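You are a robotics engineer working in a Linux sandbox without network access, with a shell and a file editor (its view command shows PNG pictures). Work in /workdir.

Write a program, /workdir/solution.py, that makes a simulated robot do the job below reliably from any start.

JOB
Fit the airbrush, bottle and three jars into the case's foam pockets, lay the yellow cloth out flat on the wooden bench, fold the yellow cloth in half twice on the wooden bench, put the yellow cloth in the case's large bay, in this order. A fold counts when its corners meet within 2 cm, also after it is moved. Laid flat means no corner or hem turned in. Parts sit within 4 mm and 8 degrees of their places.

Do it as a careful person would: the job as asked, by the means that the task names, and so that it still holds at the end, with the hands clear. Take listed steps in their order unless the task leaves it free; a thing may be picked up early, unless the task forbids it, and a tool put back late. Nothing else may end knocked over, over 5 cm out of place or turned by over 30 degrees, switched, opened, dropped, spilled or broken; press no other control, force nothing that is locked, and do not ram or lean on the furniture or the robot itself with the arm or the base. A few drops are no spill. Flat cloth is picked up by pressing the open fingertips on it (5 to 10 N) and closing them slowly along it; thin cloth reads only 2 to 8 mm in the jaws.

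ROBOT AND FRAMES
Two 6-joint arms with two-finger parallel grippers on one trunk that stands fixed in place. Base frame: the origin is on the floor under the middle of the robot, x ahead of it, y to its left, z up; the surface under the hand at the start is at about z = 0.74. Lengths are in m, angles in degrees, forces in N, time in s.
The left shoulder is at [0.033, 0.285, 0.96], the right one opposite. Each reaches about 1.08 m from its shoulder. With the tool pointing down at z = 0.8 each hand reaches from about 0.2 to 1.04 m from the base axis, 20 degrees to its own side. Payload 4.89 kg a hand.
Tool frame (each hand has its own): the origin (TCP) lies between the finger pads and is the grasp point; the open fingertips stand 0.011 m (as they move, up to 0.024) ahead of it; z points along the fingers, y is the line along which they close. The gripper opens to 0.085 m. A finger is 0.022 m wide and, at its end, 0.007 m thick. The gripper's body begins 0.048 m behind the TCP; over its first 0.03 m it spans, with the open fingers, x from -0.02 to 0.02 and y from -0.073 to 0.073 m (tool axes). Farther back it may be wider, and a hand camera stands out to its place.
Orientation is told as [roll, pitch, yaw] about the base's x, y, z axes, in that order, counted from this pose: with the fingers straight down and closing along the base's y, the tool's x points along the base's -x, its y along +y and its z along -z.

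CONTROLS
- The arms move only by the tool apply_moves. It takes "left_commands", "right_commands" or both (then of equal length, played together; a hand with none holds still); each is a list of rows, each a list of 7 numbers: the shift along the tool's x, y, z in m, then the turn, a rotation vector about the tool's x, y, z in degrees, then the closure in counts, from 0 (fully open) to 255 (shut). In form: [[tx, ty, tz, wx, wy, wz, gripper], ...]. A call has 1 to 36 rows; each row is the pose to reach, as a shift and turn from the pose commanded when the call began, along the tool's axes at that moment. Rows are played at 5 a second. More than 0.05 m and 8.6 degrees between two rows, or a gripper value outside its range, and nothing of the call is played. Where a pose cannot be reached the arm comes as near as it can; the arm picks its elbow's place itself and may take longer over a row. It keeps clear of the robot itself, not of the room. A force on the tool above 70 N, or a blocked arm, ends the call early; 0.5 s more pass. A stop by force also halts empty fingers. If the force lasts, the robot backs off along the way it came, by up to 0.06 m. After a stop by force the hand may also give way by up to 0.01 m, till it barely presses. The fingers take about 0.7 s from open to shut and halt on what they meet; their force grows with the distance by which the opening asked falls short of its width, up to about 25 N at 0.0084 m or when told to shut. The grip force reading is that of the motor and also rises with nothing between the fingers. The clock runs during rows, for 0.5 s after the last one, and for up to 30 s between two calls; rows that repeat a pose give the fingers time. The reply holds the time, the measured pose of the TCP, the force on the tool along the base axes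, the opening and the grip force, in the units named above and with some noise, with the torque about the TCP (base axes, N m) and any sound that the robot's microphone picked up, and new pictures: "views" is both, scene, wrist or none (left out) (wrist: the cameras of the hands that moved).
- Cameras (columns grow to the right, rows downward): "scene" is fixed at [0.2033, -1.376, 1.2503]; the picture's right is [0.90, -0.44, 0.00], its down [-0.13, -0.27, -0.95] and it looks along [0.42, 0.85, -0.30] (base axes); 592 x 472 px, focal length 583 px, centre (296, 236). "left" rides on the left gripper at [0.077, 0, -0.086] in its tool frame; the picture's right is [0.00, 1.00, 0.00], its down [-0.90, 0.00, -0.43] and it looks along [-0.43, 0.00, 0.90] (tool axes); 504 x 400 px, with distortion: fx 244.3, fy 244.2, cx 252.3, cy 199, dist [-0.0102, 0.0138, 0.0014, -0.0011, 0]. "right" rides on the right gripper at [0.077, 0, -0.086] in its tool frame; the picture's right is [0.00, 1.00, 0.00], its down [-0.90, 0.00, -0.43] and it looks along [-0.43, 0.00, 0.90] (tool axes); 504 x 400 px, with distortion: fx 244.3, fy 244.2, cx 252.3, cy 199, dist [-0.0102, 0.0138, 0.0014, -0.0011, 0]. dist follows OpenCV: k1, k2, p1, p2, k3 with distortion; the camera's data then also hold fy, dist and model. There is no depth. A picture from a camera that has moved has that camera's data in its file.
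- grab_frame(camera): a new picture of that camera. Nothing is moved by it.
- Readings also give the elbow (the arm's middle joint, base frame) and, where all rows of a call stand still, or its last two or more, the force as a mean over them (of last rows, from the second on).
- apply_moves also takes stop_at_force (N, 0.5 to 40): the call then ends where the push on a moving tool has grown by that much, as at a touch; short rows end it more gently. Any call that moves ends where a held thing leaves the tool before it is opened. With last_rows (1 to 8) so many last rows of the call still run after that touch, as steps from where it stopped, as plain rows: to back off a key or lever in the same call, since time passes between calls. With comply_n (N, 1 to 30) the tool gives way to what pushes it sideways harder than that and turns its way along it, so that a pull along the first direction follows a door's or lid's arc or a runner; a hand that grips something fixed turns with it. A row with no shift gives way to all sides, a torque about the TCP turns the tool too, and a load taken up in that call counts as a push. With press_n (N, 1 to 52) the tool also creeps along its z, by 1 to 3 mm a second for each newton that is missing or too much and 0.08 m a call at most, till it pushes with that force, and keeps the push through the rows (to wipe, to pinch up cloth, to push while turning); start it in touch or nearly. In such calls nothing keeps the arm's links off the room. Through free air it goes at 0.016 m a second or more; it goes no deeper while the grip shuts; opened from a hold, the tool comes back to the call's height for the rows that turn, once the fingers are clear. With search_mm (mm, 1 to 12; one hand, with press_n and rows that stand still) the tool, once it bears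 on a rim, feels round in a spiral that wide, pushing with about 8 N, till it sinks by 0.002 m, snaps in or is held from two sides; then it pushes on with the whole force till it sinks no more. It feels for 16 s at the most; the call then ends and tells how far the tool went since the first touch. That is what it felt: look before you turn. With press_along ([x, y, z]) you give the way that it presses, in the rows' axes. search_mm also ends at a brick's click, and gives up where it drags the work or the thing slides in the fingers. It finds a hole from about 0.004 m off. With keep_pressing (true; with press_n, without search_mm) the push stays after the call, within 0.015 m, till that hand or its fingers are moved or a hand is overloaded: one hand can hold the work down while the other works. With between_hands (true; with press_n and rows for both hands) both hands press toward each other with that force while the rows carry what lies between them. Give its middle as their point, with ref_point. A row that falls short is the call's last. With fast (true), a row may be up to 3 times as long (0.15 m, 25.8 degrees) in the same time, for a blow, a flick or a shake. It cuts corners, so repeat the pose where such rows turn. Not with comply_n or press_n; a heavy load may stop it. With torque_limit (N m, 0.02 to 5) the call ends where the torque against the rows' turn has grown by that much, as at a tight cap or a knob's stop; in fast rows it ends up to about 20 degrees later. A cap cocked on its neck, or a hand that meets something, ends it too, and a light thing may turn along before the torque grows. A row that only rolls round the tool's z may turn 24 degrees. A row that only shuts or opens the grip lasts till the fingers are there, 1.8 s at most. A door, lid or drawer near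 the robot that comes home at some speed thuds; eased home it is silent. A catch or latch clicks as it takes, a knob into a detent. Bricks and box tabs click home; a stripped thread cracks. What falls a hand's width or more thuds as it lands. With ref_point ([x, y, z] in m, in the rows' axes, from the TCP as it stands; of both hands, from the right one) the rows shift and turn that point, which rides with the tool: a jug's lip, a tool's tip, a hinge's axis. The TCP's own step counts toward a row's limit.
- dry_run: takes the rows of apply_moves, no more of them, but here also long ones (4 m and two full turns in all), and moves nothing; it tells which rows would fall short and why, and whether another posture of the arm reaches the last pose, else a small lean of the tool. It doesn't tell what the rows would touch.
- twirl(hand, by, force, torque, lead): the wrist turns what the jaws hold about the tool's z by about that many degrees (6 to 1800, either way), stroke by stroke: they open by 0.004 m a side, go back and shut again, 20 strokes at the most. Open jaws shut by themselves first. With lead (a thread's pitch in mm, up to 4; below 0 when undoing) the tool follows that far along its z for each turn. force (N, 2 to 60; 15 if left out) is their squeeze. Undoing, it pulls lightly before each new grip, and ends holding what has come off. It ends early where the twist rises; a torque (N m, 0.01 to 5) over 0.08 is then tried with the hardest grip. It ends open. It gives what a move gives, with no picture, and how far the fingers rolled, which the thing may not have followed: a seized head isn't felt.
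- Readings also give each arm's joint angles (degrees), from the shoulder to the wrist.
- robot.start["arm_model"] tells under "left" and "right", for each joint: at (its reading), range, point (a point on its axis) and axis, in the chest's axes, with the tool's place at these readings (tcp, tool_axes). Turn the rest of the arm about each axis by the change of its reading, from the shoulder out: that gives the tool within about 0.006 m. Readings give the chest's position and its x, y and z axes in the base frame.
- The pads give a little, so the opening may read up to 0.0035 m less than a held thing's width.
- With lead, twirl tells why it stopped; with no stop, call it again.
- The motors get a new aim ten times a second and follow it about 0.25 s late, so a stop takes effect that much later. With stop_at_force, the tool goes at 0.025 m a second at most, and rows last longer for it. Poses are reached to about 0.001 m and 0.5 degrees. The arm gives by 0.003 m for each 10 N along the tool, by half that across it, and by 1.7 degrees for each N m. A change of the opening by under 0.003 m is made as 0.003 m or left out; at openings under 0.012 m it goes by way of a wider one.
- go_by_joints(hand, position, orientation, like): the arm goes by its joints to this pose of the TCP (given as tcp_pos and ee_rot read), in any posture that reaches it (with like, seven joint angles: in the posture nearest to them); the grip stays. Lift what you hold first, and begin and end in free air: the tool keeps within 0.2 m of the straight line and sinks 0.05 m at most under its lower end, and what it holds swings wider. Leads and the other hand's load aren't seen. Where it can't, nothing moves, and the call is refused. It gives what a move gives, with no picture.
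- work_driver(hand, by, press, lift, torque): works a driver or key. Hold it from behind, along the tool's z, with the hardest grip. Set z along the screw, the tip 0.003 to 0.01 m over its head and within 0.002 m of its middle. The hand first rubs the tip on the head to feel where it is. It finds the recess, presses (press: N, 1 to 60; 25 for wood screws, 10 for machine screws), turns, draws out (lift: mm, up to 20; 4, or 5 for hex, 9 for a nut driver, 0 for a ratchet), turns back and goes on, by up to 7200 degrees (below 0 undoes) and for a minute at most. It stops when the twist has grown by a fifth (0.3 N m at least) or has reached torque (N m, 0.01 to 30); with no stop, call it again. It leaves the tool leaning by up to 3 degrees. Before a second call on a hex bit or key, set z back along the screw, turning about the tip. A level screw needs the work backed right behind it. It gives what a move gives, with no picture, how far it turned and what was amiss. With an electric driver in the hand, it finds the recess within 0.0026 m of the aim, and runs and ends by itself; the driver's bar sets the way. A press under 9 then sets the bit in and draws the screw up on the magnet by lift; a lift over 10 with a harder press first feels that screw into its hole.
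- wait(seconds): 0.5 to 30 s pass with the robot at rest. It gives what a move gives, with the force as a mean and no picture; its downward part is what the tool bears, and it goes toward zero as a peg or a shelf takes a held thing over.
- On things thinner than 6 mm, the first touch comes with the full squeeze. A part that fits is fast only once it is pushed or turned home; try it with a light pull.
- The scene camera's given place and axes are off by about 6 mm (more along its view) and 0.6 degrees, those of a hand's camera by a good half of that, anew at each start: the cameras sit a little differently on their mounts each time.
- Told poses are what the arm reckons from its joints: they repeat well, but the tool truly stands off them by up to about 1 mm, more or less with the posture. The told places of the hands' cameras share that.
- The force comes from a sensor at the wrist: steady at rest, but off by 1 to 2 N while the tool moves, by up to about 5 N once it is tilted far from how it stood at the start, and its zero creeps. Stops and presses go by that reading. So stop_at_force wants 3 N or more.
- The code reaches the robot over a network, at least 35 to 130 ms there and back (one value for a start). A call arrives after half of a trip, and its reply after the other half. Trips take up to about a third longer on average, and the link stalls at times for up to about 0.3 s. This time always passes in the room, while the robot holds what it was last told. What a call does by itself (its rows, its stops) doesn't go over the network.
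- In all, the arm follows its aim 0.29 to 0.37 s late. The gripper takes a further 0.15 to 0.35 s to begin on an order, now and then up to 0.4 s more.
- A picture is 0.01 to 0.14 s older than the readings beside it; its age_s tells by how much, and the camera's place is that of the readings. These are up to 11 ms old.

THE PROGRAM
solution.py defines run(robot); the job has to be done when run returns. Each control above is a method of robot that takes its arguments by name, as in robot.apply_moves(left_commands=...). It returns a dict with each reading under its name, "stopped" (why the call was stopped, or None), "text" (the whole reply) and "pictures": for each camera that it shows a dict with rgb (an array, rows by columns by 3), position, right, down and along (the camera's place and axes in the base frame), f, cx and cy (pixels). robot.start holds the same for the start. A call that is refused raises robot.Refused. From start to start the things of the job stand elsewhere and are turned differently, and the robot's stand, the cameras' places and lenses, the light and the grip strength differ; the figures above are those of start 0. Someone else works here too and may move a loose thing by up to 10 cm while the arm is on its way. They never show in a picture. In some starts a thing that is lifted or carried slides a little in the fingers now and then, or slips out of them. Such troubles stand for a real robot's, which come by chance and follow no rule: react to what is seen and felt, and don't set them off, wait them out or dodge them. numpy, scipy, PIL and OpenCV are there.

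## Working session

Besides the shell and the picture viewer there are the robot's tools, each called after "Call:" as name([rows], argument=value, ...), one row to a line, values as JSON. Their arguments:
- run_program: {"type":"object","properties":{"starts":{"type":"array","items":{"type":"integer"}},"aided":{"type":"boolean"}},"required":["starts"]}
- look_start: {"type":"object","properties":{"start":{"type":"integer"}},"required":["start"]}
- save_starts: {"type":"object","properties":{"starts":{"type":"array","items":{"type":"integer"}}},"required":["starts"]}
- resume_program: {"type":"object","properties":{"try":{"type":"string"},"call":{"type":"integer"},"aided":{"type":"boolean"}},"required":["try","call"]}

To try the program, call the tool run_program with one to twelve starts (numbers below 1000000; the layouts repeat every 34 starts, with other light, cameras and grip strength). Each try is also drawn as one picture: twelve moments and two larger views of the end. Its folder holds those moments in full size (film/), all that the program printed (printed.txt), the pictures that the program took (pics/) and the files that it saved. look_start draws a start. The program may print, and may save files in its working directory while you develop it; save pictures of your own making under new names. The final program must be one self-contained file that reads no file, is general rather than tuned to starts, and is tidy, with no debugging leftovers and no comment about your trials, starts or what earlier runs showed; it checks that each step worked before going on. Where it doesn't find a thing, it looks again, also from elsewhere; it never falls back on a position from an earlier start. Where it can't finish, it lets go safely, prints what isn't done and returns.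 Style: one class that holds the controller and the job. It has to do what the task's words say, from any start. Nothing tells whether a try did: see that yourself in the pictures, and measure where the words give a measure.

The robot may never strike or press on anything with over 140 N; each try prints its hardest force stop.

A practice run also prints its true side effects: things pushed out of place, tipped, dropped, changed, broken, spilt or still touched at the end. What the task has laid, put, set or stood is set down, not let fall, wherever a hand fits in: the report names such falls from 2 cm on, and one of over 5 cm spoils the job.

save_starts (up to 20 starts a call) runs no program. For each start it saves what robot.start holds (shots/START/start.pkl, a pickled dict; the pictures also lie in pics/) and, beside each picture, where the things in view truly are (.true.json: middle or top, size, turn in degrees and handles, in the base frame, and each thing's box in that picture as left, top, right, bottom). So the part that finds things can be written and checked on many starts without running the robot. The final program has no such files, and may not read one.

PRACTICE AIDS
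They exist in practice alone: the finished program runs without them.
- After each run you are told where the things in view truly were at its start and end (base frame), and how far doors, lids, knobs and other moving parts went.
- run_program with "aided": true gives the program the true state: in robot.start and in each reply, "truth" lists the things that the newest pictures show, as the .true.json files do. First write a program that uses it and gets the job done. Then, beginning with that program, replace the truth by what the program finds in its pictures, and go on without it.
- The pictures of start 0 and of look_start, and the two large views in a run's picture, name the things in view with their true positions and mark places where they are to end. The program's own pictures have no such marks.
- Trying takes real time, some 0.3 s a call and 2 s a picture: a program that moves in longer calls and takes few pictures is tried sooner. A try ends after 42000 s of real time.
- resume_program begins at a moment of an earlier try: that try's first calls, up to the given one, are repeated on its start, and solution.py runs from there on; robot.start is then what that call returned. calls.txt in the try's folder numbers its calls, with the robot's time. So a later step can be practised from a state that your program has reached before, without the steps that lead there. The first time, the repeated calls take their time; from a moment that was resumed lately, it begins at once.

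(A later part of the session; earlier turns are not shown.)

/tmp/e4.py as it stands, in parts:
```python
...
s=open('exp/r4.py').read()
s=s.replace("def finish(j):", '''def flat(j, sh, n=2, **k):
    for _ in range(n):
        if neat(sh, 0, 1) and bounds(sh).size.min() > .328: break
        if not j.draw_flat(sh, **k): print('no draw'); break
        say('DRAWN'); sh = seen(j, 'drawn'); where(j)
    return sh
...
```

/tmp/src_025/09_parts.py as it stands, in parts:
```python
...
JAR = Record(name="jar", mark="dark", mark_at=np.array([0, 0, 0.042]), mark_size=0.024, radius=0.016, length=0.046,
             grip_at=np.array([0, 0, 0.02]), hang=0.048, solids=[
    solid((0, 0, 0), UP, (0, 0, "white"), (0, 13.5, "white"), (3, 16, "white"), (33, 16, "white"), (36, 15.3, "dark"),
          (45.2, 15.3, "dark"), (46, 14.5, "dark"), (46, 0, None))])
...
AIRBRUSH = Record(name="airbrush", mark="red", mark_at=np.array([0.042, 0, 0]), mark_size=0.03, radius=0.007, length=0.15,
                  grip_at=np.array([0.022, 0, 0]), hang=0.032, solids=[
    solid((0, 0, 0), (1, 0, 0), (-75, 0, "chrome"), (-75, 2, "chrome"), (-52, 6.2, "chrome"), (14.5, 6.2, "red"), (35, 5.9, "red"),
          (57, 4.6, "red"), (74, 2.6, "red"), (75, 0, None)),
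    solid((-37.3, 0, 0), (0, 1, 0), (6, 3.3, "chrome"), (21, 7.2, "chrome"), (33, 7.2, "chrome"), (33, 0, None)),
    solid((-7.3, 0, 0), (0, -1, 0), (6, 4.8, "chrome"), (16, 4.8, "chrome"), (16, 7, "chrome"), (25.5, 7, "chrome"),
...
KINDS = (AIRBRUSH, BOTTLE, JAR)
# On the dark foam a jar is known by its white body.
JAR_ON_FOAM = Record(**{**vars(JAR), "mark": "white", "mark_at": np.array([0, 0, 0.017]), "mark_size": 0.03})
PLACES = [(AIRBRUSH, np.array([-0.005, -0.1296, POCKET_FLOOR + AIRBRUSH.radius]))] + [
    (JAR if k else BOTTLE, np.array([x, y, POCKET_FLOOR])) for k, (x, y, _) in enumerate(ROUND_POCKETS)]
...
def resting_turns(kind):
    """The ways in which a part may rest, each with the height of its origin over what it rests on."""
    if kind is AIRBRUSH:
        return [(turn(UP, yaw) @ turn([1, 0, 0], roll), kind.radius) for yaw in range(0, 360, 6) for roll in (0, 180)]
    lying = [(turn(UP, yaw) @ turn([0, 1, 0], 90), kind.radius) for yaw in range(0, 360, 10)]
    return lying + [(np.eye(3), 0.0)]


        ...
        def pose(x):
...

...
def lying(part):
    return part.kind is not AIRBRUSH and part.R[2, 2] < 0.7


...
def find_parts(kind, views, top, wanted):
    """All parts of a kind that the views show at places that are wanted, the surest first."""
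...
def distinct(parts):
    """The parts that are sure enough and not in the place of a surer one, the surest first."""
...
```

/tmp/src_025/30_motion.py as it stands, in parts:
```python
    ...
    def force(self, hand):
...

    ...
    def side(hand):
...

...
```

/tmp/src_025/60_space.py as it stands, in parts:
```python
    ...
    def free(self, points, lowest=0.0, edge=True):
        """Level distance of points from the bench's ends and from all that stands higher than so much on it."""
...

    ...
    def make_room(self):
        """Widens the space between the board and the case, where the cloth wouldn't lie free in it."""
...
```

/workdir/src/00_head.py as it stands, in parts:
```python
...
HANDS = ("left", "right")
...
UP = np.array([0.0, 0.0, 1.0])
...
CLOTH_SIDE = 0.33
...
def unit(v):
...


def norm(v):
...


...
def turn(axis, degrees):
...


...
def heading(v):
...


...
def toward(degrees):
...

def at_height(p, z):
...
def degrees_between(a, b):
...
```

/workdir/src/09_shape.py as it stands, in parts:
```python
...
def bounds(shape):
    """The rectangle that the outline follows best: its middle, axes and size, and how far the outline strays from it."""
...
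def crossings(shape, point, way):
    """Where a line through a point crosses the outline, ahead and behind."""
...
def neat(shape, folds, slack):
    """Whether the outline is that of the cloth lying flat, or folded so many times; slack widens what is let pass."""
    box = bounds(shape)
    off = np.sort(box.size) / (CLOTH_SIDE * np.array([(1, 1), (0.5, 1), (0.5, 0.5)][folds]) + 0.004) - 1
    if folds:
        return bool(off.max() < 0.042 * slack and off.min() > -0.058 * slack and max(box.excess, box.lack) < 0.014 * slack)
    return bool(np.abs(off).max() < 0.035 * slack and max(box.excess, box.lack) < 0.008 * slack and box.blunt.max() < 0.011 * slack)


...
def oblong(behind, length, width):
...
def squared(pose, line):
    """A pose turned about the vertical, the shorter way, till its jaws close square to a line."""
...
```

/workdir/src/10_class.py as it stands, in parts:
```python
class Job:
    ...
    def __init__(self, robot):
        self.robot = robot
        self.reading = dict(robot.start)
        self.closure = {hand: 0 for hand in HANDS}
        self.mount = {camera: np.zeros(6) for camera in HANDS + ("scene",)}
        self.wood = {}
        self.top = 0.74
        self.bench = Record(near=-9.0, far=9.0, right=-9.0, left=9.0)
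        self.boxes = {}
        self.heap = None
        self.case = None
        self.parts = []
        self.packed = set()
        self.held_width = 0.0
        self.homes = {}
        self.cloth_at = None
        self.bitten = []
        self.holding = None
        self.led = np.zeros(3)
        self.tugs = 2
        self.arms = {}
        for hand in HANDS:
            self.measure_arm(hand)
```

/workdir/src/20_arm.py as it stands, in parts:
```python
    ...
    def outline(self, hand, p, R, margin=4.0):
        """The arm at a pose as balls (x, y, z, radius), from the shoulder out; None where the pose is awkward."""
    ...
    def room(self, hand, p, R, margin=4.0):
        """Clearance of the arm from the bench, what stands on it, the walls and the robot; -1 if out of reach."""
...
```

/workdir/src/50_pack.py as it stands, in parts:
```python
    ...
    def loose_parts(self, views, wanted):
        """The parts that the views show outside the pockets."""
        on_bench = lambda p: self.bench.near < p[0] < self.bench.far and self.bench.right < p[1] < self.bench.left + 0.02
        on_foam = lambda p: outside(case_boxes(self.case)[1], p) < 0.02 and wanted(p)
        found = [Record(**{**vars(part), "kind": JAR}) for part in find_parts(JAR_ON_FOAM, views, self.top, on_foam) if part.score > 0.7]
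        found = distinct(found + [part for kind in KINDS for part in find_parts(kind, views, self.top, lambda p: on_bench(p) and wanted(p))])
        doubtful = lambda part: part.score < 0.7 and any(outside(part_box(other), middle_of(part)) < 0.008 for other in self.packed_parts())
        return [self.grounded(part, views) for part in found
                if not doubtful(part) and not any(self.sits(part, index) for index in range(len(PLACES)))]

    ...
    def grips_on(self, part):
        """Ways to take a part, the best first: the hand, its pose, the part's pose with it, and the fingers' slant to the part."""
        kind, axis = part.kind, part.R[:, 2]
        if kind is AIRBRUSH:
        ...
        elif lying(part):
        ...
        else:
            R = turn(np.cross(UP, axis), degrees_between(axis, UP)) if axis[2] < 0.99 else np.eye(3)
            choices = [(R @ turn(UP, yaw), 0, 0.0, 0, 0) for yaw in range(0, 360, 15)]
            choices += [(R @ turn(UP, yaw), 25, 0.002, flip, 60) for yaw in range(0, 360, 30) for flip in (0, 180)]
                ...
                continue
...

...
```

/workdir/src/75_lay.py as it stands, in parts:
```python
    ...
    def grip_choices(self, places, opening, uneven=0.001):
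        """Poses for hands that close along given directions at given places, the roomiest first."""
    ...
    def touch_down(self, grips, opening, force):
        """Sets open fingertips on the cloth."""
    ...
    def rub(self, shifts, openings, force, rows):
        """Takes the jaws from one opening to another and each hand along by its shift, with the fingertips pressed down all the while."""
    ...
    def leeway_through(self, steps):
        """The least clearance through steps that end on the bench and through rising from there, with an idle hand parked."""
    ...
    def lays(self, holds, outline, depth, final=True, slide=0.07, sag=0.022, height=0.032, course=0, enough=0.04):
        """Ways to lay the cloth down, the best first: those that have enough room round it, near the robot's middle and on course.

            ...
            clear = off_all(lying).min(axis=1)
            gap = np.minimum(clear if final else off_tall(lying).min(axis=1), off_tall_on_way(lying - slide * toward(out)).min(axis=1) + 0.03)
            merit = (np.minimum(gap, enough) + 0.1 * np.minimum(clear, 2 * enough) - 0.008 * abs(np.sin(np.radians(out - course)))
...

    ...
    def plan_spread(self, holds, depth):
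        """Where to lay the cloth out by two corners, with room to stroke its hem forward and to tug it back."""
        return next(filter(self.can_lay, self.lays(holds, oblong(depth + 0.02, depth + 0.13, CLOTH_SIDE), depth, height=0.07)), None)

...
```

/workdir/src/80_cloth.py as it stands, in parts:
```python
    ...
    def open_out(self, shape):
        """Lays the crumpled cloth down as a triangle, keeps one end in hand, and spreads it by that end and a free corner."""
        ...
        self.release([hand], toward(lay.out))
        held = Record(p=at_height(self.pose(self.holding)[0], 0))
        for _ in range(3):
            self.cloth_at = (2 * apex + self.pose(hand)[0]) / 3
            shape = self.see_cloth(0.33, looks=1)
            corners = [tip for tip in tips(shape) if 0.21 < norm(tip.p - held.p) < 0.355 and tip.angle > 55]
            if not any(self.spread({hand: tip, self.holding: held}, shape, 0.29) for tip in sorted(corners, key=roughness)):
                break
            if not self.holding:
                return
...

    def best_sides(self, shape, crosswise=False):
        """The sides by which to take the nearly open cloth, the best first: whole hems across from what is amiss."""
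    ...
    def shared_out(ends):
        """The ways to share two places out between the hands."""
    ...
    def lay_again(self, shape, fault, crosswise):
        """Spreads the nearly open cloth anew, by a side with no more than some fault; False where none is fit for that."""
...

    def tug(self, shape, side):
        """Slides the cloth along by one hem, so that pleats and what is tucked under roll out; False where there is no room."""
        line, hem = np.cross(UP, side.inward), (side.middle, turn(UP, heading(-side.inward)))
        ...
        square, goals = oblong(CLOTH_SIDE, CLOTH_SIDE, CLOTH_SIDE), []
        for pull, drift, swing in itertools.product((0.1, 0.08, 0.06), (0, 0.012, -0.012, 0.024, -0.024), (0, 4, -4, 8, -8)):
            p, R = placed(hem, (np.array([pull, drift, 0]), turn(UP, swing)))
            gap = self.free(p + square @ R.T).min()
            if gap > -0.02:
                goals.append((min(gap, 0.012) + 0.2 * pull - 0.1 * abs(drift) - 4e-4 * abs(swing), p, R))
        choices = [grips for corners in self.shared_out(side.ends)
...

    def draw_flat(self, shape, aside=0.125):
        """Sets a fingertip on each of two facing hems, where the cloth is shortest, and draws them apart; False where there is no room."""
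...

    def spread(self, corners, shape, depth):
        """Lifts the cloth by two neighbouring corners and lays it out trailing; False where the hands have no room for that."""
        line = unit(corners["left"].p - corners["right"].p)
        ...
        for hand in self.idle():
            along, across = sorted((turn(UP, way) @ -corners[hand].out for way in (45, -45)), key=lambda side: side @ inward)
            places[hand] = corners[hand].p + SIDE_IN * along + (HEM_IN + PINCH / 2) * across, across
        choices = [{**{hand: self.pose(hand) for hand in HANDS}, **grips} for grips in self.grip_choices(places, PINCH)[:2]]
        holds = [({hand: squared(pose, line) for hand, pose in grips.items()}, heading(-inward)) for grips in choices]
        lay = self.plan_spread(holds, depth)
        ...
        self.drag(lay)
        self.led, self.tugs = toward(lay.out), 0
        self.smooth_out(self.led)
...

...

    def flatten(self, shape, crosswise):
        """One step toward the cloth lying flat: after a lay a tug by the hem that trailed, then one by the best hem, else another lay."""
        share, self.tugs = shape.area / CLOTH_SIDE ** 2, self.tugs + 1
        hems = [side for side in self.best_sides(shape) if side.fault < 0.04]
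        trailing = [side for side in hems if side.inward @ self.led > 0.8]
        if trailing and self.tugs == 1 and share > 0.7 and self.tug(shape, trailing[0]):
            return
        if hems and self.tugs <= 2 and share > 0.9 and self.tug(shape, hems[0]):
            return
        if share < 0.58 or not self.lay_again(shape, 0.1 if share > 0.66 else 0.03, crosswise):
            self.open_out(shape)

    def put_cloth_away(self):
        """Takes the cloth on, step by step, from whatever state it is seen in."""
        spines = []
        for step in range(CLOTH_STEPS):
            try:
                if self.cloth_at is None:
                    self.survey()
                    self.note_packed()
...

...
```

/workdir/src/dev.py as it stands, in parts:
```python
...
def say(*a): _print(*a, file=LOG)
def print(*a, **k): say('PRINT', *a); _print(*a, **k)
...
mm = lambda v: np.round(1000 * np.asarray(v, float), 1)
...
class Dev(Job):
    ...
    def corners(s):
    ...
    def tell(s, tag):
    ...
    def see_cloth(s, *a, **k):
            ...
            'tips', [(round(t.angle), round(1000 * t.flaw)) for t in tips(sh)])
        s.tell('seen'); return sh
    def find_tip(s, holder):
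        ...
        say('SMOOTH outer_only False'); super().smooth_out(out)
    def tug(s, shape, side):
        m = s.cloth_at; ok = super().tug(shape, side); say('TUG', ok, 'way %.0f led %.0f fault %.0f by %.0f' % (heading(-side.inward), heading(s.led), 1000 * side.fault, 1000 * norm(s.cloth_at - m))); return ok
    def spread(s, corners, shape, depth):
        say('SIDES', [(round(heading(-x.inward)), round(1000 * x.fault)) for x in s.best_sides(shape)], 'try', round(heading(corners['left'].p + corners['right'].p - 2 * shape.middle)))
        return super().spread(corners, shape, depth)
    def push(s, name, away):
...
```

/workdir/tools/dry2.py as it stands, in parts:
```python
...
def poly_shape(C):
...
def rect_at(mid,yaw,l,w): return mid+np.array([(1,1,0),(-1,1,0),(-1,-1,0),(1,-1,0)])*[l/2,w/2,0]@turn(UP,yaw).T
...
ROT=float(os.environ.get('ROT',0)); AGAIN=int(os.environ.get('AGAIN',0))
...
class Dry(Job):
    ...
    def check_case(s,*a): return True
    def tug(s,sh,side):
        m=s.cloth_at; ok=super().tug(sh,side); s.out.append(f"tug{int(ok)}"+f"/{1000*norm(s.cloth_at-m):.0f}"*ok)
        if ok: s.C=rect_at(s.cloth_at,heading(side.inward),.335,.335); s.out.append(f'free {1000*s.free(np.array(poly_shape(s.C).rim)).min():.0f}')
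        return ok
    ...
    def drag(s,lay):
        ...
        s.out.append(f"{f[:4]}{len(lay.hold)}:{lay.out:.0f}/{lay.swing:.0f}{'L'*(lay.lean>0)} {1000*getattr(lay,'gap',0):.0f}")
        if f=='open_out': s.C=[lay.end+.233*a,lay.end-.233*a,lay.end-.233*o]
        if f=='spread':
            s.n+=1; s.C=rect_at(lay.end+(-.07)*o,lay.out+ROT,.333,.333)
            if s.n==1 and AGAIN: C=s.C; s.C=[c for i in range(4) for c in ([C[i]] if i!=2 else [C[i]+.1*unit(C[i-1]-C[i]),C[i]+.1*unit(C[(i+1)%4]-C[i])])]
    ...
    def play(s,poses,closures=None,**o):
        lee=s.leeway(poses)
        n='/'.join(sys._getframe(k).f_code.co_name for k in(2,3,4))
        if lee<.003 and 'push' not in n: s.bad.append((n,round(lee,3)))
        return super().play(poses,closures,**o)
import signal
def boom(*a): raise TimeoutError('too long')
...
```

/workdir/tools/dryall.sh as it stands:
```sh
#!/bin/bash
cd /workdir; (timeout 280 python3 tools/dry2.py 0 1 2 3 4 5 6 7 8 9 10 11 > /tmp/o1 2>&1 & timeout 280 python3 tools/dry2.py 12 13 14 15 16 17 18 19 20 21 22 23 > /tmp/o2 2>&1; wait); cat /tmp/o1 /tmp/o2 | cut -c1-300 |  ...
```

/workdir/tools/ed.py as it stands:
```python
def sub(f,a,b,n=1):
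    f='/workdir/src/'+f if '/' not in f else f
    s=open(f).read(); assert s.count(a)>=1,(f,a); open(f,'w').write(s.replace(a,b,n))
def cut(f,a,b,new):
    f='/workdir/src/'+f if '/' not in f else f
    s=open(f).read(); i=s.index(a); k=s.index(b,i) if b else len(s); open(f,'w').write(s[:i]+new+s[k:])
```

```bash
cd /workdir && cp -r src /tmp/src_042 && cat > /tmp/e.py <<'EOF'
exec(open('/workdir/tools/ed.py').read())
f='80_cloth.py'
# tug with limits
sub(f,'''    def tug(self, shape, side):
        """Slides the cloth along by one hem, so that pleats and what is tucked under roll out; False where there is no room."""''',
'''    def tug(self, side, pulls=(0.1, 0.08, 0.06), least_gap=-0.02):
        """Slides the cloth along by one hem, so that pleats and what is tucked under roll out; False where there is no room."""''')
sub(f,"itertools.product((0.1, 0.08, 0.06), (0, 0.012","itertools.product(pulls, (0, 0.012")
sub(f,"if gap > -0.02:\n                goals","if gap > least_gap:\n                goals")
cut(f,"    def draw_flat(","    def spread(",'''    def draw_flat(self, shape):
        """Sets a fingertip on each of two facing hems, where the cloth is shortest, and draws them apart; False where that is of no use."""
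        box, found = bounds(shape), []
        for way, offset, share in itertools.product(box.axes.T[:2], (0, 0.133, -0.133), np.linspace(0, 1, 5)):
            line = Record(way=way, aside=offset * np.cross(UP, way))
            ends = crossings(shape, box.middle + line.aside, way)
            lack = CLOTH_SIDE + 0.004 - norm(ends[0] - ends[1])
            use = lack - 0.03 * sum(abs(other.way @ way) > 0.7 and norm(other.aside - line.aside) < 0.07 for other in self.drawn)
            places, shifts = ends + np.outer([-0.006, 0.006], way), np.outer([share, share - 1], way) * (lack + 0.022)
            line.ends, line.middle = [Record(p=p, shift=shift) for p, shift in zip(places, shifts)], box.middle + shifts.mean(axis=0)
            gap = self.free(line.middle + oblong(CLOTH_SIDE / 2 + 0.01, CLOTH_SIDE + 0.02, CLOTH_SIDE) @ turn(UP, heading(way)).T).min()
            if use > 0.005 and lack < 0.1 and self.free(np.vstack([places, places + shifts])).min() > 0.012:
                found.append((use - 0.08 * abs(offset) + 0.5 * min(gap, 0.01) - 0.004 * abs(share - 0.5), line))
        for _, line in sorted(found, key=lambda entry: -entry[0]):
            for pair in self.shared_out(line.ends):
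                for grips in self.grip_choices({hand: (end.p, line.way) for hand, end in pair.items()}, 0.0):
                    if self.leeway_through([{hand: (p + pair[hand].shift, R) for hand, (p, R) in grips.items()}]) > 0.004:
                        self.touch_down(grips, 0.0, 6)
                        self.rub({hand: end.shift for hand, end in pair.items()}, (0.0, 0.0), 6, 9)
                        self.cloth_at = at_height(line.middle, self.top)
                        self.drawn.append(line)
                        return True
        return False

''')
cut(f,"    def flatten(","    def put_cloth_away",'''    def flatten(self, shape, crosswise):
        """One step toward the cloth lying flat and free on the wood: draws while they help, then two tugs, else another lay."""
        share, box = shape.area / CLOTH_SIDE ** 2, bounds(shape)
        gained, self.share = share > self.share + 0.015, share
        if not neat(shape, 0, 1) and share > 0.8 and max(box.excess, box.lack) < 0.035 and (gained or len(self.drawn) < 2) and self.draw_flat(shape):
            return
        self.tugs += 1
        hems = [side for side in self.best_sides(shape) if side.fault < 0.04]
        trailing = [side for side in hems if side.inward @ self.led > 0.8]
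        if self.tugs <= 3 and neat(shape, 0, 1) and any(self.tug(side, (0.025, 0.04, 0.06), 0.0) for side in hems):
            return
        if trailing and self.tugs == 1 and share > 0.7 and self.tug(trailing[0]):
            return
        if hems and self.tugs <= 2 and share > 0.9 and self.tug(hems[0]):
            return
        if share < 0.58 or not self.lay_again(shape, 0.1 if share > 0.66 else 0.03, crosswise):
            self.open_out(shape)

''')
sub(f,"self.led, self.tugs = toward(lay.out), 0","self.led, self.tugs, self.drawn = toward(lay.out), 0, []")
sub('10_class.py',"        self.tugs = 2\n","        self.tugs = 2\n        self.drawn = []\n        self.share = 0.0\n")
# twin tips
sub(f,'''            if not any(self.spread({hand: tip, self.holding: held}, shape, 0.29) for tip in sorted(corners, key=roughness)):
                break
''','''            twins = len(corners) > 1 and np.ptp([(tip.p - held.p) @ crease for tip in corners]) > 0.045
            corners.sort(key=(lambda tip: (tip.p - held.p) @ crease) if twins else roughness)
            if not any(self.spread({hand: tip, self.holding: held}, shape, 0.29, twins and tip is corners[0]) for tip in corners):
                break
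''')
sub(f,'''        held = Record(p=at_height(self.pose(self.holding)[0], 0))
''','''        held = Record(p=at_height(self.pose(self.holding)[0], 0))
        crease = unit(at_height(lay.end, 0) - held.p)
''')
sub(f,'''    def spread(self, corners, shape, depth):
        """Lifts the cloth by two neighbouring corners and lays it out trailing; False where the hands have no room for that."""''',
'''    def spread(self, corners, shape, depth, lengthwise=False):
        """Lifts the cloth by two neighbouring corners and lays it out trailing; False where the hands have no room for that.

        A corner that shows only a strip beside another layer is pinched lengthwise: with the jaws closing along the hem."""''')
sub(f,"key=lambda side: side @ inward)\n            places","key=lambda side: side @ inward, reverse=bool(lengthwise))\n            places")
sub(f,"holds = [({hand: squared(pose, line) for hand, pose in grips.items()}, heading(-inward)) for grips in choices]",
"holds = [({hand: squared(pose, inward if lengthwise and hand in places else line) for hand, pose in grips.items()}, heading(-inward))\n                 for grips in choices]")
f='75_lay.py'
sub(f,"oblong(depth + 0.02, depth + 0.13, CLOTH_SIDE)","oblong(depth - 0.02, depth + 0.11, CLOTH_SIDE)")
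sub(f,"            gap = np.minimum(clear if final else off_tall(lying).min(axis=1), off_tall_on_way(lying - slide * toward(out)).min(axis=1) + 0.03)",
"            touching = lying - (depth + slide + 0.02 + outline[:, 0].min()) * toward(out)\n            gap = np.minimum(clear if final else off_tall(lying).min(axis=1), off_tall_on_way(touching).min(axis=1) + 0.03)")
sub('09_shape.py',"return bool(np.abs(off).max() < 0.035 * slack and","return bool(off.max() < 0.035 * slack and off.min() > -0.028 * slack and")
# upside-down jar
f='09_parts.py'
sub(f,'''PLACES = [''','''JAR_ON_HEAD = Record(**{**vars(JAR_ON_FOAM), "mark_at": np.zeros(3)})
PLACES = [''')
sub(f,"# On the dark foam a jar is known by its white body.","# On the dark foam a jar is known by its white body, and one that stands on its lid by its white bottom.")
sub(f,'''    lying = [(turn(UP, yaw) @ turn([0, 1, 0], 90), kind.radius) for yaw in range(0, 360, 10)]
    return lying + [(np.eye(3), 0.0)]''','''    if kind is JAR_ON_HEAD:
        return [(turn([0, 1, 0], 180), kind.length)]
    return [(turn(UP, yaw) @ turn([0, 1, 0], 90), kind.radius) for yaw in range(0, 360, 10)] + [(np.eye(3), 0.0)]''')
sub(f,"return part.kind is not AIRBRUSH and part.R[2, 2] < 0.7","return part.kind is not AIRBRUSH and abs(part.R[2, 2]) < 0.7")
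f='50_pack.py'
sub(f,'''        found = [Record(**{**vars(part), "kind": JAR}) for part in find_parts(JAR_ON_FOAM, views, self.top, on_foam) if part.score > 0.7]
        found = distinct(found + [part for kind in KINDS for part in find_parts(kind, views, self.top, lambda p: on_bench(p) and wanted(p))])
''','''        found = find_parts(JAR_ON_FOAM, views, self.top, on_foam) + find_parts(JAR_ON_HEAD, views, self.top, on_bench)
        found = [Record(**{**vars(part), "kind": JAR}) for part in found if part.score > 0.7]
        found = distinct(found + [part for kind in KINDS for part in find_parts(kind, views, self.top, on_bench)])
''')
sub(f,"on_bench = lambda p: self.bench.near < p[0] < self.bench.far and self.bench.right < p[1] < self.bench.left + 0.02",
"on_bench = lambda p: self.bench.near < p[0] < self.bench.far and self.bench.right < p[1] < self.bench.left + 0.02 and wanted(p)")
sub(f,'''        else:
            R = turn(np.cross(UP, axis), degrees_between(axis, UP)) if''','''        elif axis[2] < 0:
            choices = [(turn(UP, yaw) @ turn([0, 1, 0], 180), slant, kind.radius * share, flip, abs(slant - 135))
                       for yaw, slant, share, flip in itertools.product(range(0, 360, 30), (135, 150), (0.4, 0.1), (0, 180))]
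        else:
            R = turn(np.cross(UP, axis), degrees_between(axis, UP)) if''')
f='dev.py'
sub(f,'''    def tug(s, shape, side):
        m = s.cloth_at; ok = super().tug(shape, side); say('TUG', ok, 'way %.0f led %.0f fault %.0f by %.0f' % (heading(-side.inward), heading(s.led), 1000 * side.fault, 1000 * norm(s.cloth_at - m))); return ok
    def spread(s, corners, shape, depth):''','''    def tug(s, side, *a):
        m = s.cloth_at; ok = super().tug(side, *a); say('TUG', ok, 'way %.0f led %.0f fault %.0f by %.0f' % (heading(-side.inward), heading(s.led), 1000 * side.fault, 1000 * norm(s.cloth_at - m)), 'place' * bool(a)); return ok
    def draw_flat(s, shape):
        ok = super().draw_flat(shape); d = ok and s.drawn[-1]
        say('DRAW', ok, *(['way %.0f led %.0f' % (heading(d.way), heading(s.led)), 'aside', mm(d.aside @ np.cross(UP, d.way)), 'by', [round(1000 * norm(e.shift)) for e in d.ends], 'F', [s.force(h)[2] for h in HANDS]] if ok else [])); return ok
    def spread(s, corners, shape, depth, *a):''')
sub(f,"- 2 * shape.middle)))\n        return super().spread(corners, shape, depth)","- 2 * shape.middle)), 'lengthwise' * any(a))\n        return super().spread(corners, shape, depth, *a)")
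sub(f,"        s.tell('seen'); return sh","        say('FREE %.0f' % (1000 * s.free(sh.rim).min())); s.tell('seen'); return sh")
f='/workdir/tools/dry2.py'
sub(f,"    def tug(s,sh,side):\n        m=s.cloth_at; ok=super().tug(sh,side);","""    def draw_flat(s,sh):
        ok=super().draw_flat(sh); s.out.append(f'draw{int(ok)}')
        if ok: s.C=rect_at(s.cloth_at,heading(s.drawn[-1].way),.333,.333); s.out.append(f'free {1000*s.free(np.array(poly_shape(s.C).rim)).min():.0f}')
        return ok
    def tug(s,side,*a):
        m=s.cloth_at; ok=super().tug(side,*a);""")
sub(f,"s.C=rect_at(lay.end+(-.07)*o,lay.out+ROT,.333,.333)","s.C=rect_at(lay.end+(-.05)*o,lay.out+ROT,.308,.333)")
sub(f,"if f=='open_out': s.C=[lay.end+.233*a,lay.end-.233*a,lay.end-.233*o]","if f=='open_out': s.C=[lay.end+.233*a,lay.end-.233*a,*([lay.end-.228*o-.043*a,lay.end-.18*o,lay.end-.228*o+.043*a] if os.environ.get('TWIN') else [lay.end-.233*o])]")
EOF
python3 /tmp/e.py && python3 tools/names.py; sed -i 's/cut -c1-300/cut -c1-230/' tools/dryall.sh; bash tools/dryall.sh
```

```text
unused peek
unused finish
unused unfold
unused relay
unused snap
2496 lines, longest 362
0 242 cpu 7 open2:10/10 41 | spre2:-180/-62L 18 | draw1 | free 14 | fold2:-90/0 8 | pat | turn -180 | pat | stow ('r', 69, 0) []
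1 279 cpu 7 Pb | Pc | open2:150/-30 43 | spre2:-30/52 18 | draw1 | free 11 | fold2:-90/-60 20 | pat | turn 0 | pat | stow ('l', -85, 0) [('move/take_tip/find_diagonal', -0.004)]
2 247 cpu 7 open2:0/0 63 | spre2:-180/-52 16 | draw1 | free 14 | fold2:-90/0 15 | pat | turn 0 | pat | stow ('l', -86, -180) []
3 255 cpu 7 Pb | open2:20/20 46 | spre2:-180/-72L 16 | draw1 | free 9 | fold2:-90/0 13 | pat | turn 0 | pat | stow ('r', 76, -180) []
4 241 cpu 7 open2:-10/-10 43 | spre2:-180/-42L 32 | draw1 | free 31 | fold2:-90/0 20 | pat | turn 0 | pat | stow ('r', 86, -180) []
5 273 cpu 7 Pb | Pc | open2:-180/0 42 | spre2:-10/42 18 | draw1 | free 15 | fold2:-90/10 13 | pat | turn -180 | pat | stow ('r', -65, -180) []
6 259 cpu 7 open2:0/0 41 | spre2:-180/-52L -18 | draw1 | free -14 | tug0 | tug0 | tug1/61 | free 19 | fold2:-90/0 12 | pat | turn -180 | pat | stow ('r', 87, 0) []
7 261 cpu 7 Pb | open2:-180/0L 42 | spre2:0/52 18 | draw1 | free 21 | fold2:-90/0 12 | pat | turn -180 | pat | stow ('r', 85, 0) []
8 271 cpu 8 Pb | Pc | open2:-10/-10 44 | spre2:-180/-42 -4 | draw1 | free -7 | fold2:-90/0 8 | pat | turn 0 | pat | stow ('l', -79, 0) [('move/take_tip/find_diagonal', 0.001)]
9 278 cpu 7 Pb | Pc | open2:150/-30 48 | spre2:-20/62 15 | draw1 | free 11 | fold2:-90/-70 14 | pat | turn 0 | pat | stow ('l', 89, -180) []
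trying again: no free corner of the cloth was to be had
trying again: no free corner of the cloth was to be had
trying again: no free corner of the cloth was to be had
trying again: no free corner of the cloth was to be had
trying again: no free corner of the cloth was to be had
trying again: no free corner of the cloth was to be had
trying again: no free corner of the cloth was to be had
trying again: no free corner of the cloth was to be had
trying again: no free corner of the cloth was to be had
trying again: no free corner of the cloth was to be had
trying again: no free corner of the cloth was to be had
  !! TimeoutError('too long') ['flatten', 'open_out', 'find_diagonal', 'level_hands', 'move', 'play']
10 984 cpu 30 Pb | open2:0/0 40 | open2:0/0 40 | open2:0/0 40 | open2:0/0 40 | open2:0/0 40 | open2:0/0 40 | open2:0/0 40 | open2:0/0 40 | open2:0/0 40 | open2:0/0 40 | open2:0/0 40 []
11 254 cpu 8 Pb | open2:20/20 40 | spre2:-180/32L 1 | draw1 | free -5 | fold2:-90/0 10 | pat | turn 0 | pat | stow ('r', -75, -180) []
12 245 cpu 8 open2:0/0 53 | spre2:-180/-52L -18 | draw1 | free 12 | fold2:90/0 15 | pat | turn -180 | pat | stow ('r', -68, 0) []
13 243 cpu 7 open2:0/0 55 | spre2:-180/-52L 8 | draw1 | free 8 | fold2:-90/0 14 | pat | turn -180 | pat | stow ('r', -16, -180) []
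14 257 cpu 8 Pb | open2:-180/0 43 | spre2:0/52 17 | draw1 | free 10 | fold2:-90/0 14 | pat | turn -180 | pat | stow ('r', -71, -180) []
15 242 cpu 7 open2:-10/-10 52 | spre2:-180/-42L 44 | draw1 | free 40 | fold2:-90/0 17 | pat | turn 0 | pat | stow ('r', 3, -180) []
trying again: no free corner of the cloth was to be had
trying again: no free corner of the cloth was to be had
trying again: no free corner of the cloth was to be had
trying again: no free corner of the cloth was to be had
trying again: no free corner of the cloth was to be had
trying again: no free corner of the cloth was to be had
trying again: no free corner of the cloth was to be had
trying again: no free corner of the cloth was to be had
trying again: no free corner of the cloth was to be had
trying again: no free corner of the cloth was to be had
trying again: no free corner of the cloth was to be had
  !! TimeoutError('too long') ['flatten', 'open_out', 'drag', 'drag', 'move', 'play']
```

```bash
cd /workdir && cat > /tmp/dbg.py <<'EOF'
import sys
src=open('/workdir/tools/dry2.py').read().split("import signal")[0]
exec(src)
class D(Dry):
    def plan_spread(s,holds,depth):
        L=s.lays(holds, oblong(depth - 0.02, depth + 0.11, CLOTH_SIDE), depth, height=0.07)
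        lay=super().plan_spread(holds,depth)
        print('holds',[round(f) for _,f in holds],len(L),[(l.out,round(1000*l.gap),l.end[:2].round(2).tolist()) for l in L[:40:10]], lay and (lay.out,round(1000*lay.gap),lay.end))
        return lay
    def put_down(s): raise SystemExit
for n in map(int,sys.argv[1:]):
    j=D(n); print(n,j.bench.near,{k:(b.middle[:2].round(2).tolist(),round(b.yaw)) for k,b in j.boxes.items()})
    try: j.make_room(); j.put_cloth_away()
    except SystemExit: pass
EOF
timeout 200 python3 /tmp/dbg.py 10 16 2>&1 | cut -c1-330; grep -E "^[0-9]+ " /tmp/o2 | cut -c1-200 | tail -8
```

```text
10 0.44999999999999996 {'case': ([0.68, -0.23], 168), 'board': ([0.59, 0.42], -91), 'shirt': ([0.96, 0.48], 0)}
holds [0, 180] 380 [(0, 15, [0.72, 0.14]), (-10, 8, [0.8, 0.1]), (-10, 2, [0.8, 0.11]), (-20, -12, [0.81, 0.08])] (0, 15, array([0.725 , 0.1375, 0.74  ]))
holds [0, 180] 380 [(0, 29, [0.74, 0.16]), (0, 25, [0.74, 0.15]), (10, 12, [0.74, 0.18]), (10, 0, [0.72, 0.15])] (0, 29, array([0.7375, 0.1625, 0.74  ]))
holds [-128, -128] 340 [(-180, -30, [0.55, 0.1]), (-180, -42, [0.54, 0.1]), (170, -45, [0.56, 0.16]), (-100, -42, [0.66, -0.31])] (-180, -30, array([0.55, 0.1 , 0.74]))
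trying again: no free corner of the cloth was to be had
16 0.44999999999999996 {'case': ([0.6, -0.24], 177), 'board': ([0.63, 0.39], -89), 'shirt': ([0.96, 0.43], 0)}
holds [0, 180] 380 [(0, 8, [0.8, 0.11]), (0, -6, [0.72, 0.1]), (10, -14, [0.74, 0.14]), (10, -20, [0.71, 0.14])] (0, 8, array([0.8   , 0.1125, 0.74  ]))
holds [0, 180] 380 [(0, 20, [0.74, 0.13]), (0, 14, [0.77, 0.13]), (-10, 5, [0.76, 0.11]), (-20, -4, [0.76, 0.09])] (0, 20, array([0.7375, 0.125 , 0.74  ]))
holds [-128, -128] 340 [(-180, -29, [0.56, 0.08]), (-180, -42, [0.54, 0.1]), (170, -45, [0.56, 0.16]), (-90, -45, [0.6, -0.32])] (-180, -29, array([0.5625, 0.075 , 0.74  ]))
trying again: no free corner of the cloth was to be had
16 994 cpu 30 Pb | open2:0/0 40 | open2:0/0 40 | open2:0/0 40 | open2:0/0 40 | open2:0/0 40 | open2:0/0 40 | open2:0/0 40 | open2:0/0 40 | open2:0/0 40 | open2:0/0 40 | open2:0/0 40 []
17 242 cpu 7 open2:-10/-10 41 | spre2:-180/-42L 28 | draw1 | free 26 | fold2:-90/0 9 | pat | turn 0 | pat | stow ('r', -75, -180) []
18 261 cpu 7 Pb | open2:-180/0 44 | spre2:-30/22 13 | draw1 | free 7 | fold2:-90/-60 10 | pat | turn 0 | pat | stow ('r', -82, -180) [('move/hurry/travel', -1.0)]
19 244 cpu 9 open2:-180/0 41 | spre2:0/52 27 | draw1 | free 23 | fold2:90/0 28 | pat | turn -180 | pat | stow ('r', 83, -180) []
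20 258 cpu 7 Pb | open2:-180/0 42 | spre2:0/52 18 | draw1 | free 15 | fold2:-90/0 15 | pat | turn -180 | pat | stow ('r', -77, -180) []
21 329 cpu 8 Pb | Pc | open2:-10/-10 40 | spre2:170/-52L -1 | draw1 | free -10 | tug0 | tug0 | tug0 | tug1/28 | free -12 | tug0 | tug0 | tug0 | tug0 | tug1/103 | free -12 | tug1/64 | free -3 | fold2:-
22 245 cpu 7 open2:-10/-10 52 | spre2:-180/-42L 17 | draw1 | free 16 | fold2:-90/0 10 | pat | turn -180 | pat | stow ('r', 81, 0) []
23 260 cpu 8 Pb | open2:-80/-80 45 | spre2:-180/28L 20 | draw1 | free 19 | fold2:-90/0 9 | pat | turn -180 | pat | stow ('r', 88, 0) []
```

```bash
cd /workdir && cat > /tmp/e.py <<'EOF'
exec(open('/workdir/tools/ed.py').read())
sub('75_lay.py',"oblong(depth - 0.02, depth + 0.11, CLOTH_SIDE)","oblong(depth - 0.02, CLOTH_SIDE + 0.05, CLOTH_SIDE)")
f='/workdir/tools/dry2.py'
sub(f,"s.C=rect_at(s.cloth_at,heading(side.inward),.335,.335)","s.C=rect_at(s.cloth_at,heading(s.pose('left')[0]-s.pose('right')[0]),.333,.333)")
sub(f,"for k in(2,3,4))","for k in((2,3,4) if lee>-.5 else (3,4,5,6)))")
sub(f,"import signal\n","import signal\n_p=print\ndef print(*a,**k):\n    if a[0]!='trying again:': _p(*a,**k)\n")
EOF
python3 /tmp/e.py; bash tools/dryall.sh | sed 's/| pat//g' | cut -c1-200; cat src/20_arm.py
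```

```text
0 242 cpu 7 open2:10/10 41 | spre2:-180/-62L 19 | draw1 | free 15 | fold2:-90/0 8  | turn -180  | stow ('r', 69, 0) []
1 280 cpu 7 Pb | Pc | open2:150/-30 43 | spre2:0/82 13 | draw1 | free 10 | fold2:-90/0 20  | turn 0  | stow ('l', -85, 0) [('move/take_tip/find_diagonal', -0.004)]
2 246 cpu 7 open2:0/0 63 | spre2:-180/-52 16 | draw1 | free 14 | fold2:-90/0 15  | turn 0  | stow ('l', -86, -180) []
3 256 cpu 7 Pb | open2:20/20 46 | spre2:170/-82L 16 | draw1 | free 13 | fold2:-90/10 13  | turn 0  | stow ('r', 76, -180) []
4 241 cpu 7 open2:-10/-10 43 | spre2:-180/-42L 32 | draw1 | free 28 | fold2:-90/0 20  | turn 0  | stow ('r', 86, -180) []
5 273 cpu 7 Pb | Pc | open2:-180/0 42 | spre2:-10/42 17 | draw1 | free 15 | fold2:-90/10 13  | turn -180  | stow ('r', -65, -180) []
6 242 cpu 7 open2:0/0 41 | spre2:-180/-52L 1 | draw1 | free -2 | fold2:-90/0 12  | turn -180  | stow ('r', 87, 0) []
7 261 cpu 7 Pb | open2:-180/0L 42 | spre2:0/52 18 | draw1 | free 21 | fold2:-90/0 12  | turn -180  | stow ('r', 85, 0) []
8 271 cpu 8 Pb | Pc | open2:-10/-10 44 | spre2:-180/-42 -2 | draw1 | free -7 | fold2:-90/0 8  | turn 0  | stow ('l', -79, 0) [('move/take_tip/find_diagonal', 0.001)]
9 278 cpu 8 Pb | Pc | open2:150/-30 48 | spre2:-20/62 15 | draw1 | free 12 | fold2:-90/-70 14  | turn 0  | stow ('l', 89, -180) []
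10 257 cpu 7 Pb | open2:0/0 40 | spre2:-180/-52L -22 | draw0 | tug1/78 | free 15 | fold2:-90/4 14  | turn -180  | stow ('r', 78, 0) []
11 254 cpu 7 Pb | open2:20/20 40 | spre2:-180/32L 1 | draw1 | free -5 | fold2:-90/0 10  | turn 0  | stow ('r', -75, -180) []
12 245 cpu 8 open2:0/0 53 | spre2:-180/-52L 3 | draw1 | free 12 | fold2:90/0 15  | turn -180  | stow ('r', -68, 0) []
13 245 cpu 7 open2:0/0 55 | spre2:170/-62L 26 | draw1 | free 19 | fold2:-90/10 14  | turn -180  | stow ('r', -16, -180) []
14 257 cpu 8 Pb | open2:-180/0 43 | spre2:0/52 18 | draw1 | free 10 | fold2:-90/0 14  | turn -180  | stow ('r', -71, -180) []
15 242 cpu 7 open2:-10/-10 52 | spre2:-180/-42L 44 | draw1 | free 40 | fold2:-90/0 17  | turn 0  | stow ('r', 3, -180) []
16 256 cpu 7 Pb | open2:0/0 40 | spre2:-180/-52L -9 | draw0 | tug1/70 | free 13 | fold2:-90/4 9  | turn -180  | stow ('r', 87, 0) []
17 242 cpu 7 open2:-10/-10 41 | spre2:-180/-42L 28 | draw1 | free 26 | fold2:-90/0 9  | turn 0  | stow ('r', -75, -180) []
18 261 cpu 7 Pb | open2:-180/0 44 | spre2:0/52 12 | draw1 | free 7 | fold2:-90/0 10  | turn 0  | stow ('r', -82, -180) [('hurry/travel/come/touch_down', -1.0)]
19 244 cpu 9 open2:-180/0 41 | spre2:0/52 27 | draw1 | free 23 | fold2:90/0 28  | turn -180  | stow ('r', 83, -180) []
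20 258 cpu 7 Pb | open2:-180/0 42 | spre2:0/52 18 | draw1 | free 15 | fold2:-90/0 15  | turn -180  | stow ('r', -77, -180) []
21 279 cpu 7 Pb | Pc | open2:-10/-10 40 | spre2:170/-52L -0 | draw1 | free -6 | fold2:-90/10 11  | turn 0  | stow ('l', -80, 0) []
22 245 cpu 8 open2:-10/-10 52 | spre2:-180/-42L 19 | draw1 | free 16 | fold2:-90/0 10  | turn -180  | stow ('r', 81, 0) []
23 260 cpu 8 Pb | open2:-80/-80 45 | spre2:-180/28L 21 | draw1 | free 19 | fold2:-90/0 9  | turn -180  | stow ('r', 88, 0) []
    # ------------------------------------------------------------------ arm geometry

    def measure_arm(self, hand):
        model = self.robot.start["arm_model"][hand]
        chest = np.array(self.robot.start["chest position"])
        real = [0, 1, 3, 4, 5, 6]
        point = np.array(model["point"])[real] + chest
        axis = np.array(model["axis"])[real]
        tcp, axes = np.array(model["tcp"]) + chest, np.array(model["tool_axes"]).T
        across = unit(axis[1] * [1, 1, 0])
        ahead = np.cross(across, UP)
        in_plane = lambda v: np.hypot(v @ ahead, v[2])
        arm = Record(base=point[0], side=float((point[4] - point[0]) @ across),
                     upper=in_plane(point[2] - point[1]), fore=in_plane(point[3] - point[2]),
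                     wrist=abs((point[5] - point[4]) @ axis[4]), hand=float((tcp - point[4]) @ axes[:, 2]),
                     limits=np.array(model["range"])[real], zero=np.zeros(6),
                     sign=np.sign([axis[0][2], 1, 1, axis[3] @ across, axis[4] @ ahead, axis[5] @ axes[:, 2]]))
        self.arms[hand] = arm
        arm.zero = np.array(model["at"])[real] - self.posture(hand, tcp, axes, wrapped=False).joints

    def posture(self, hand, p, R, wrapped=True):
        """Elbow-up joint angles and link ends for a tool pose; None where it is out of reach."""
        arm = self.arms[hand]
        z = R[:, 2]
        centre = p - arm.hand * z
        span = norm((centre - arm.base)[:2])
        if span < abs(arm.side) + 0.08:
            return None
        swing = heading(centre - arm.base) - np.degrees(np.arcsin(arm.side / span))
        ahead, across = toward(swing), toward(swing + 90)
        link = unit(np.cross(z, across))
        wrist = centre - arm.wrist * link - arm.side * across
        out, rise = (wrist - arm.base) @ ahead, wrist[2] - arm.base[2]
        cos_bend = (out ** 2 + rise ** 2 - arm.upper ** 2 - arm.fore ** 2) / (2 * arm.upper * arm.fore)
        if abs(cos_bend) > 1:
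            return None
        bend = np.arccos(cos_bend)
        lift = np.arctan2(rise, out) + np.arctan2(arm.fore * np.sin(bend), arm.upper + arm.fore * cos_bend)
        elbow = arm.base + arm.upper * (np.cos(lift) * ahead + np.sin(lift) * UP)
        dip = angle_about(across, ahead, link) + np.degrees(lift - bend)
        joints = arm.zero + arm.sign * [swing, -np.degrees(lift), np.degrees(bend), dip,
                                        angle_about(link, np.cross(across, link), z),
                                        angle_about(z, link, -R[:, 0])]
        if wrapped:
            middle = arm.limits.mean(axis=1)
            joints = middle + wrap(joints - middle)
        return Record(joints=joints, elbow=elbow, wrist=wrist, knuckle=centre - arm.wrist * link, centre=centre,
                      across=across, link=link)

    def outline(self, hand, p, R, margin=4.0):
        """The arm at a pose as balls (x, y, z, radius), from the shoulder out; None where the pose is awkward."""
        arm, q = self.arms[hand], self.posture(hand, p, R)
        if q is None or np.any(q.joints < arm.limits[:, 0] + margin) or np.any(q.joints > arm.limits[:, 1] - margin):
            return None
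        if q.joints[2] < 2 + 3 * margin or abs(q.joints[4] - 90) > 72:
            return None
        side, z = arm.side * q.across, R[:, 2]
        links = [(arm.base + side, q.elbow + side, 0.06, 5), (q.elbow, q.wrist, 0.055, 7),
                 (q.wrist, q.knuckle, 0.05, 3), (q.knuckle - 0.015 * q.link, q.centre, 0.048, 3),
                 (q.centre - 0.015 * z, p - 0.09 * z, 0.047, 5)]
        balls = [np.c_[np.linspace(a, b, count), np.full(count, radius)] for a, b, radius, count in links]
        return np.vstack(balls + [np.c_[p + HAND_BALLS[:, :3] @ R.T, HAND_BALLS[:, 3]]])

    def room(self, hand, p, R, margin=4.0):
        """Clearance of the arm from the bench, what stands on it, the walls and the robot; -1 if out of reach."""
        balls = self.outline(hand, p, R, margin)
        if balls is None:
            return -1.0
        x, y, z, radius = balls[8:-3].T
        gaps = [z - self.top, np.maximum(x - 0.17, z - 0.9), self.bench.left - y, self.bench.far - x]
        gaps += [np.hypot(np.maximum(outside(box, balls[8:-3]), 0), np.maximum(z - box.top, 0)) for box in self.boxes.values()]
        upper_arm, wrist = balls[:4], balls[15:]
        return float(min(np.min(np.array(gaps) - radius), gap_between(upper_arm, wrist)))

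    def apart(self, poses):
        """Clearance between the two arms; a hand that isn't named stays where it is."""
        balls = [self.outline(hand, *poses.get(hand, self.pose(hand)), margin=-2.0) for hand in HANDS]
        return -1.0 if balls[0] is None or balls[1] is None else gap_between(*balls)

    def within_arms(self, poses):
        """The poses, shifted toward the robot or away from it by as little as it takes to give the arms room."""
        tries = (moved(poses, [shift, 0, 0]) for shift in sorted(np.arange(-0.34, 0.14, 0.02), key=abs))
        return next((tried for tried in tries if min(self.room(hand, *tried[hand]) for hand in tried) > 0.005), poses)

    def leeway(self, rows):
        """The least clearance of any kind along planned rows; -1 where a wrist would have to unwind."""
        total = len(next(iter(rows.values())))
        least, rolls = 1.0, None
        for k in sorted({*range(0, total, 1 + total // 12), total - 1}):
            poses = {hand: rows[hand][k] for hand in rows}
            least = min(least, self.apart(poses), *(self.room(hand, *poses[hand], margin=2.0) for hand in poses))
            if least <= -1:
                break
            before, rolls = rolls, np.array([self.posture(hand, *poses[hand]).joints[5] for hand in poses])
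            if before is not None and np.abs(rolls - before).max() > 180:
                return -1.0
        return least
```

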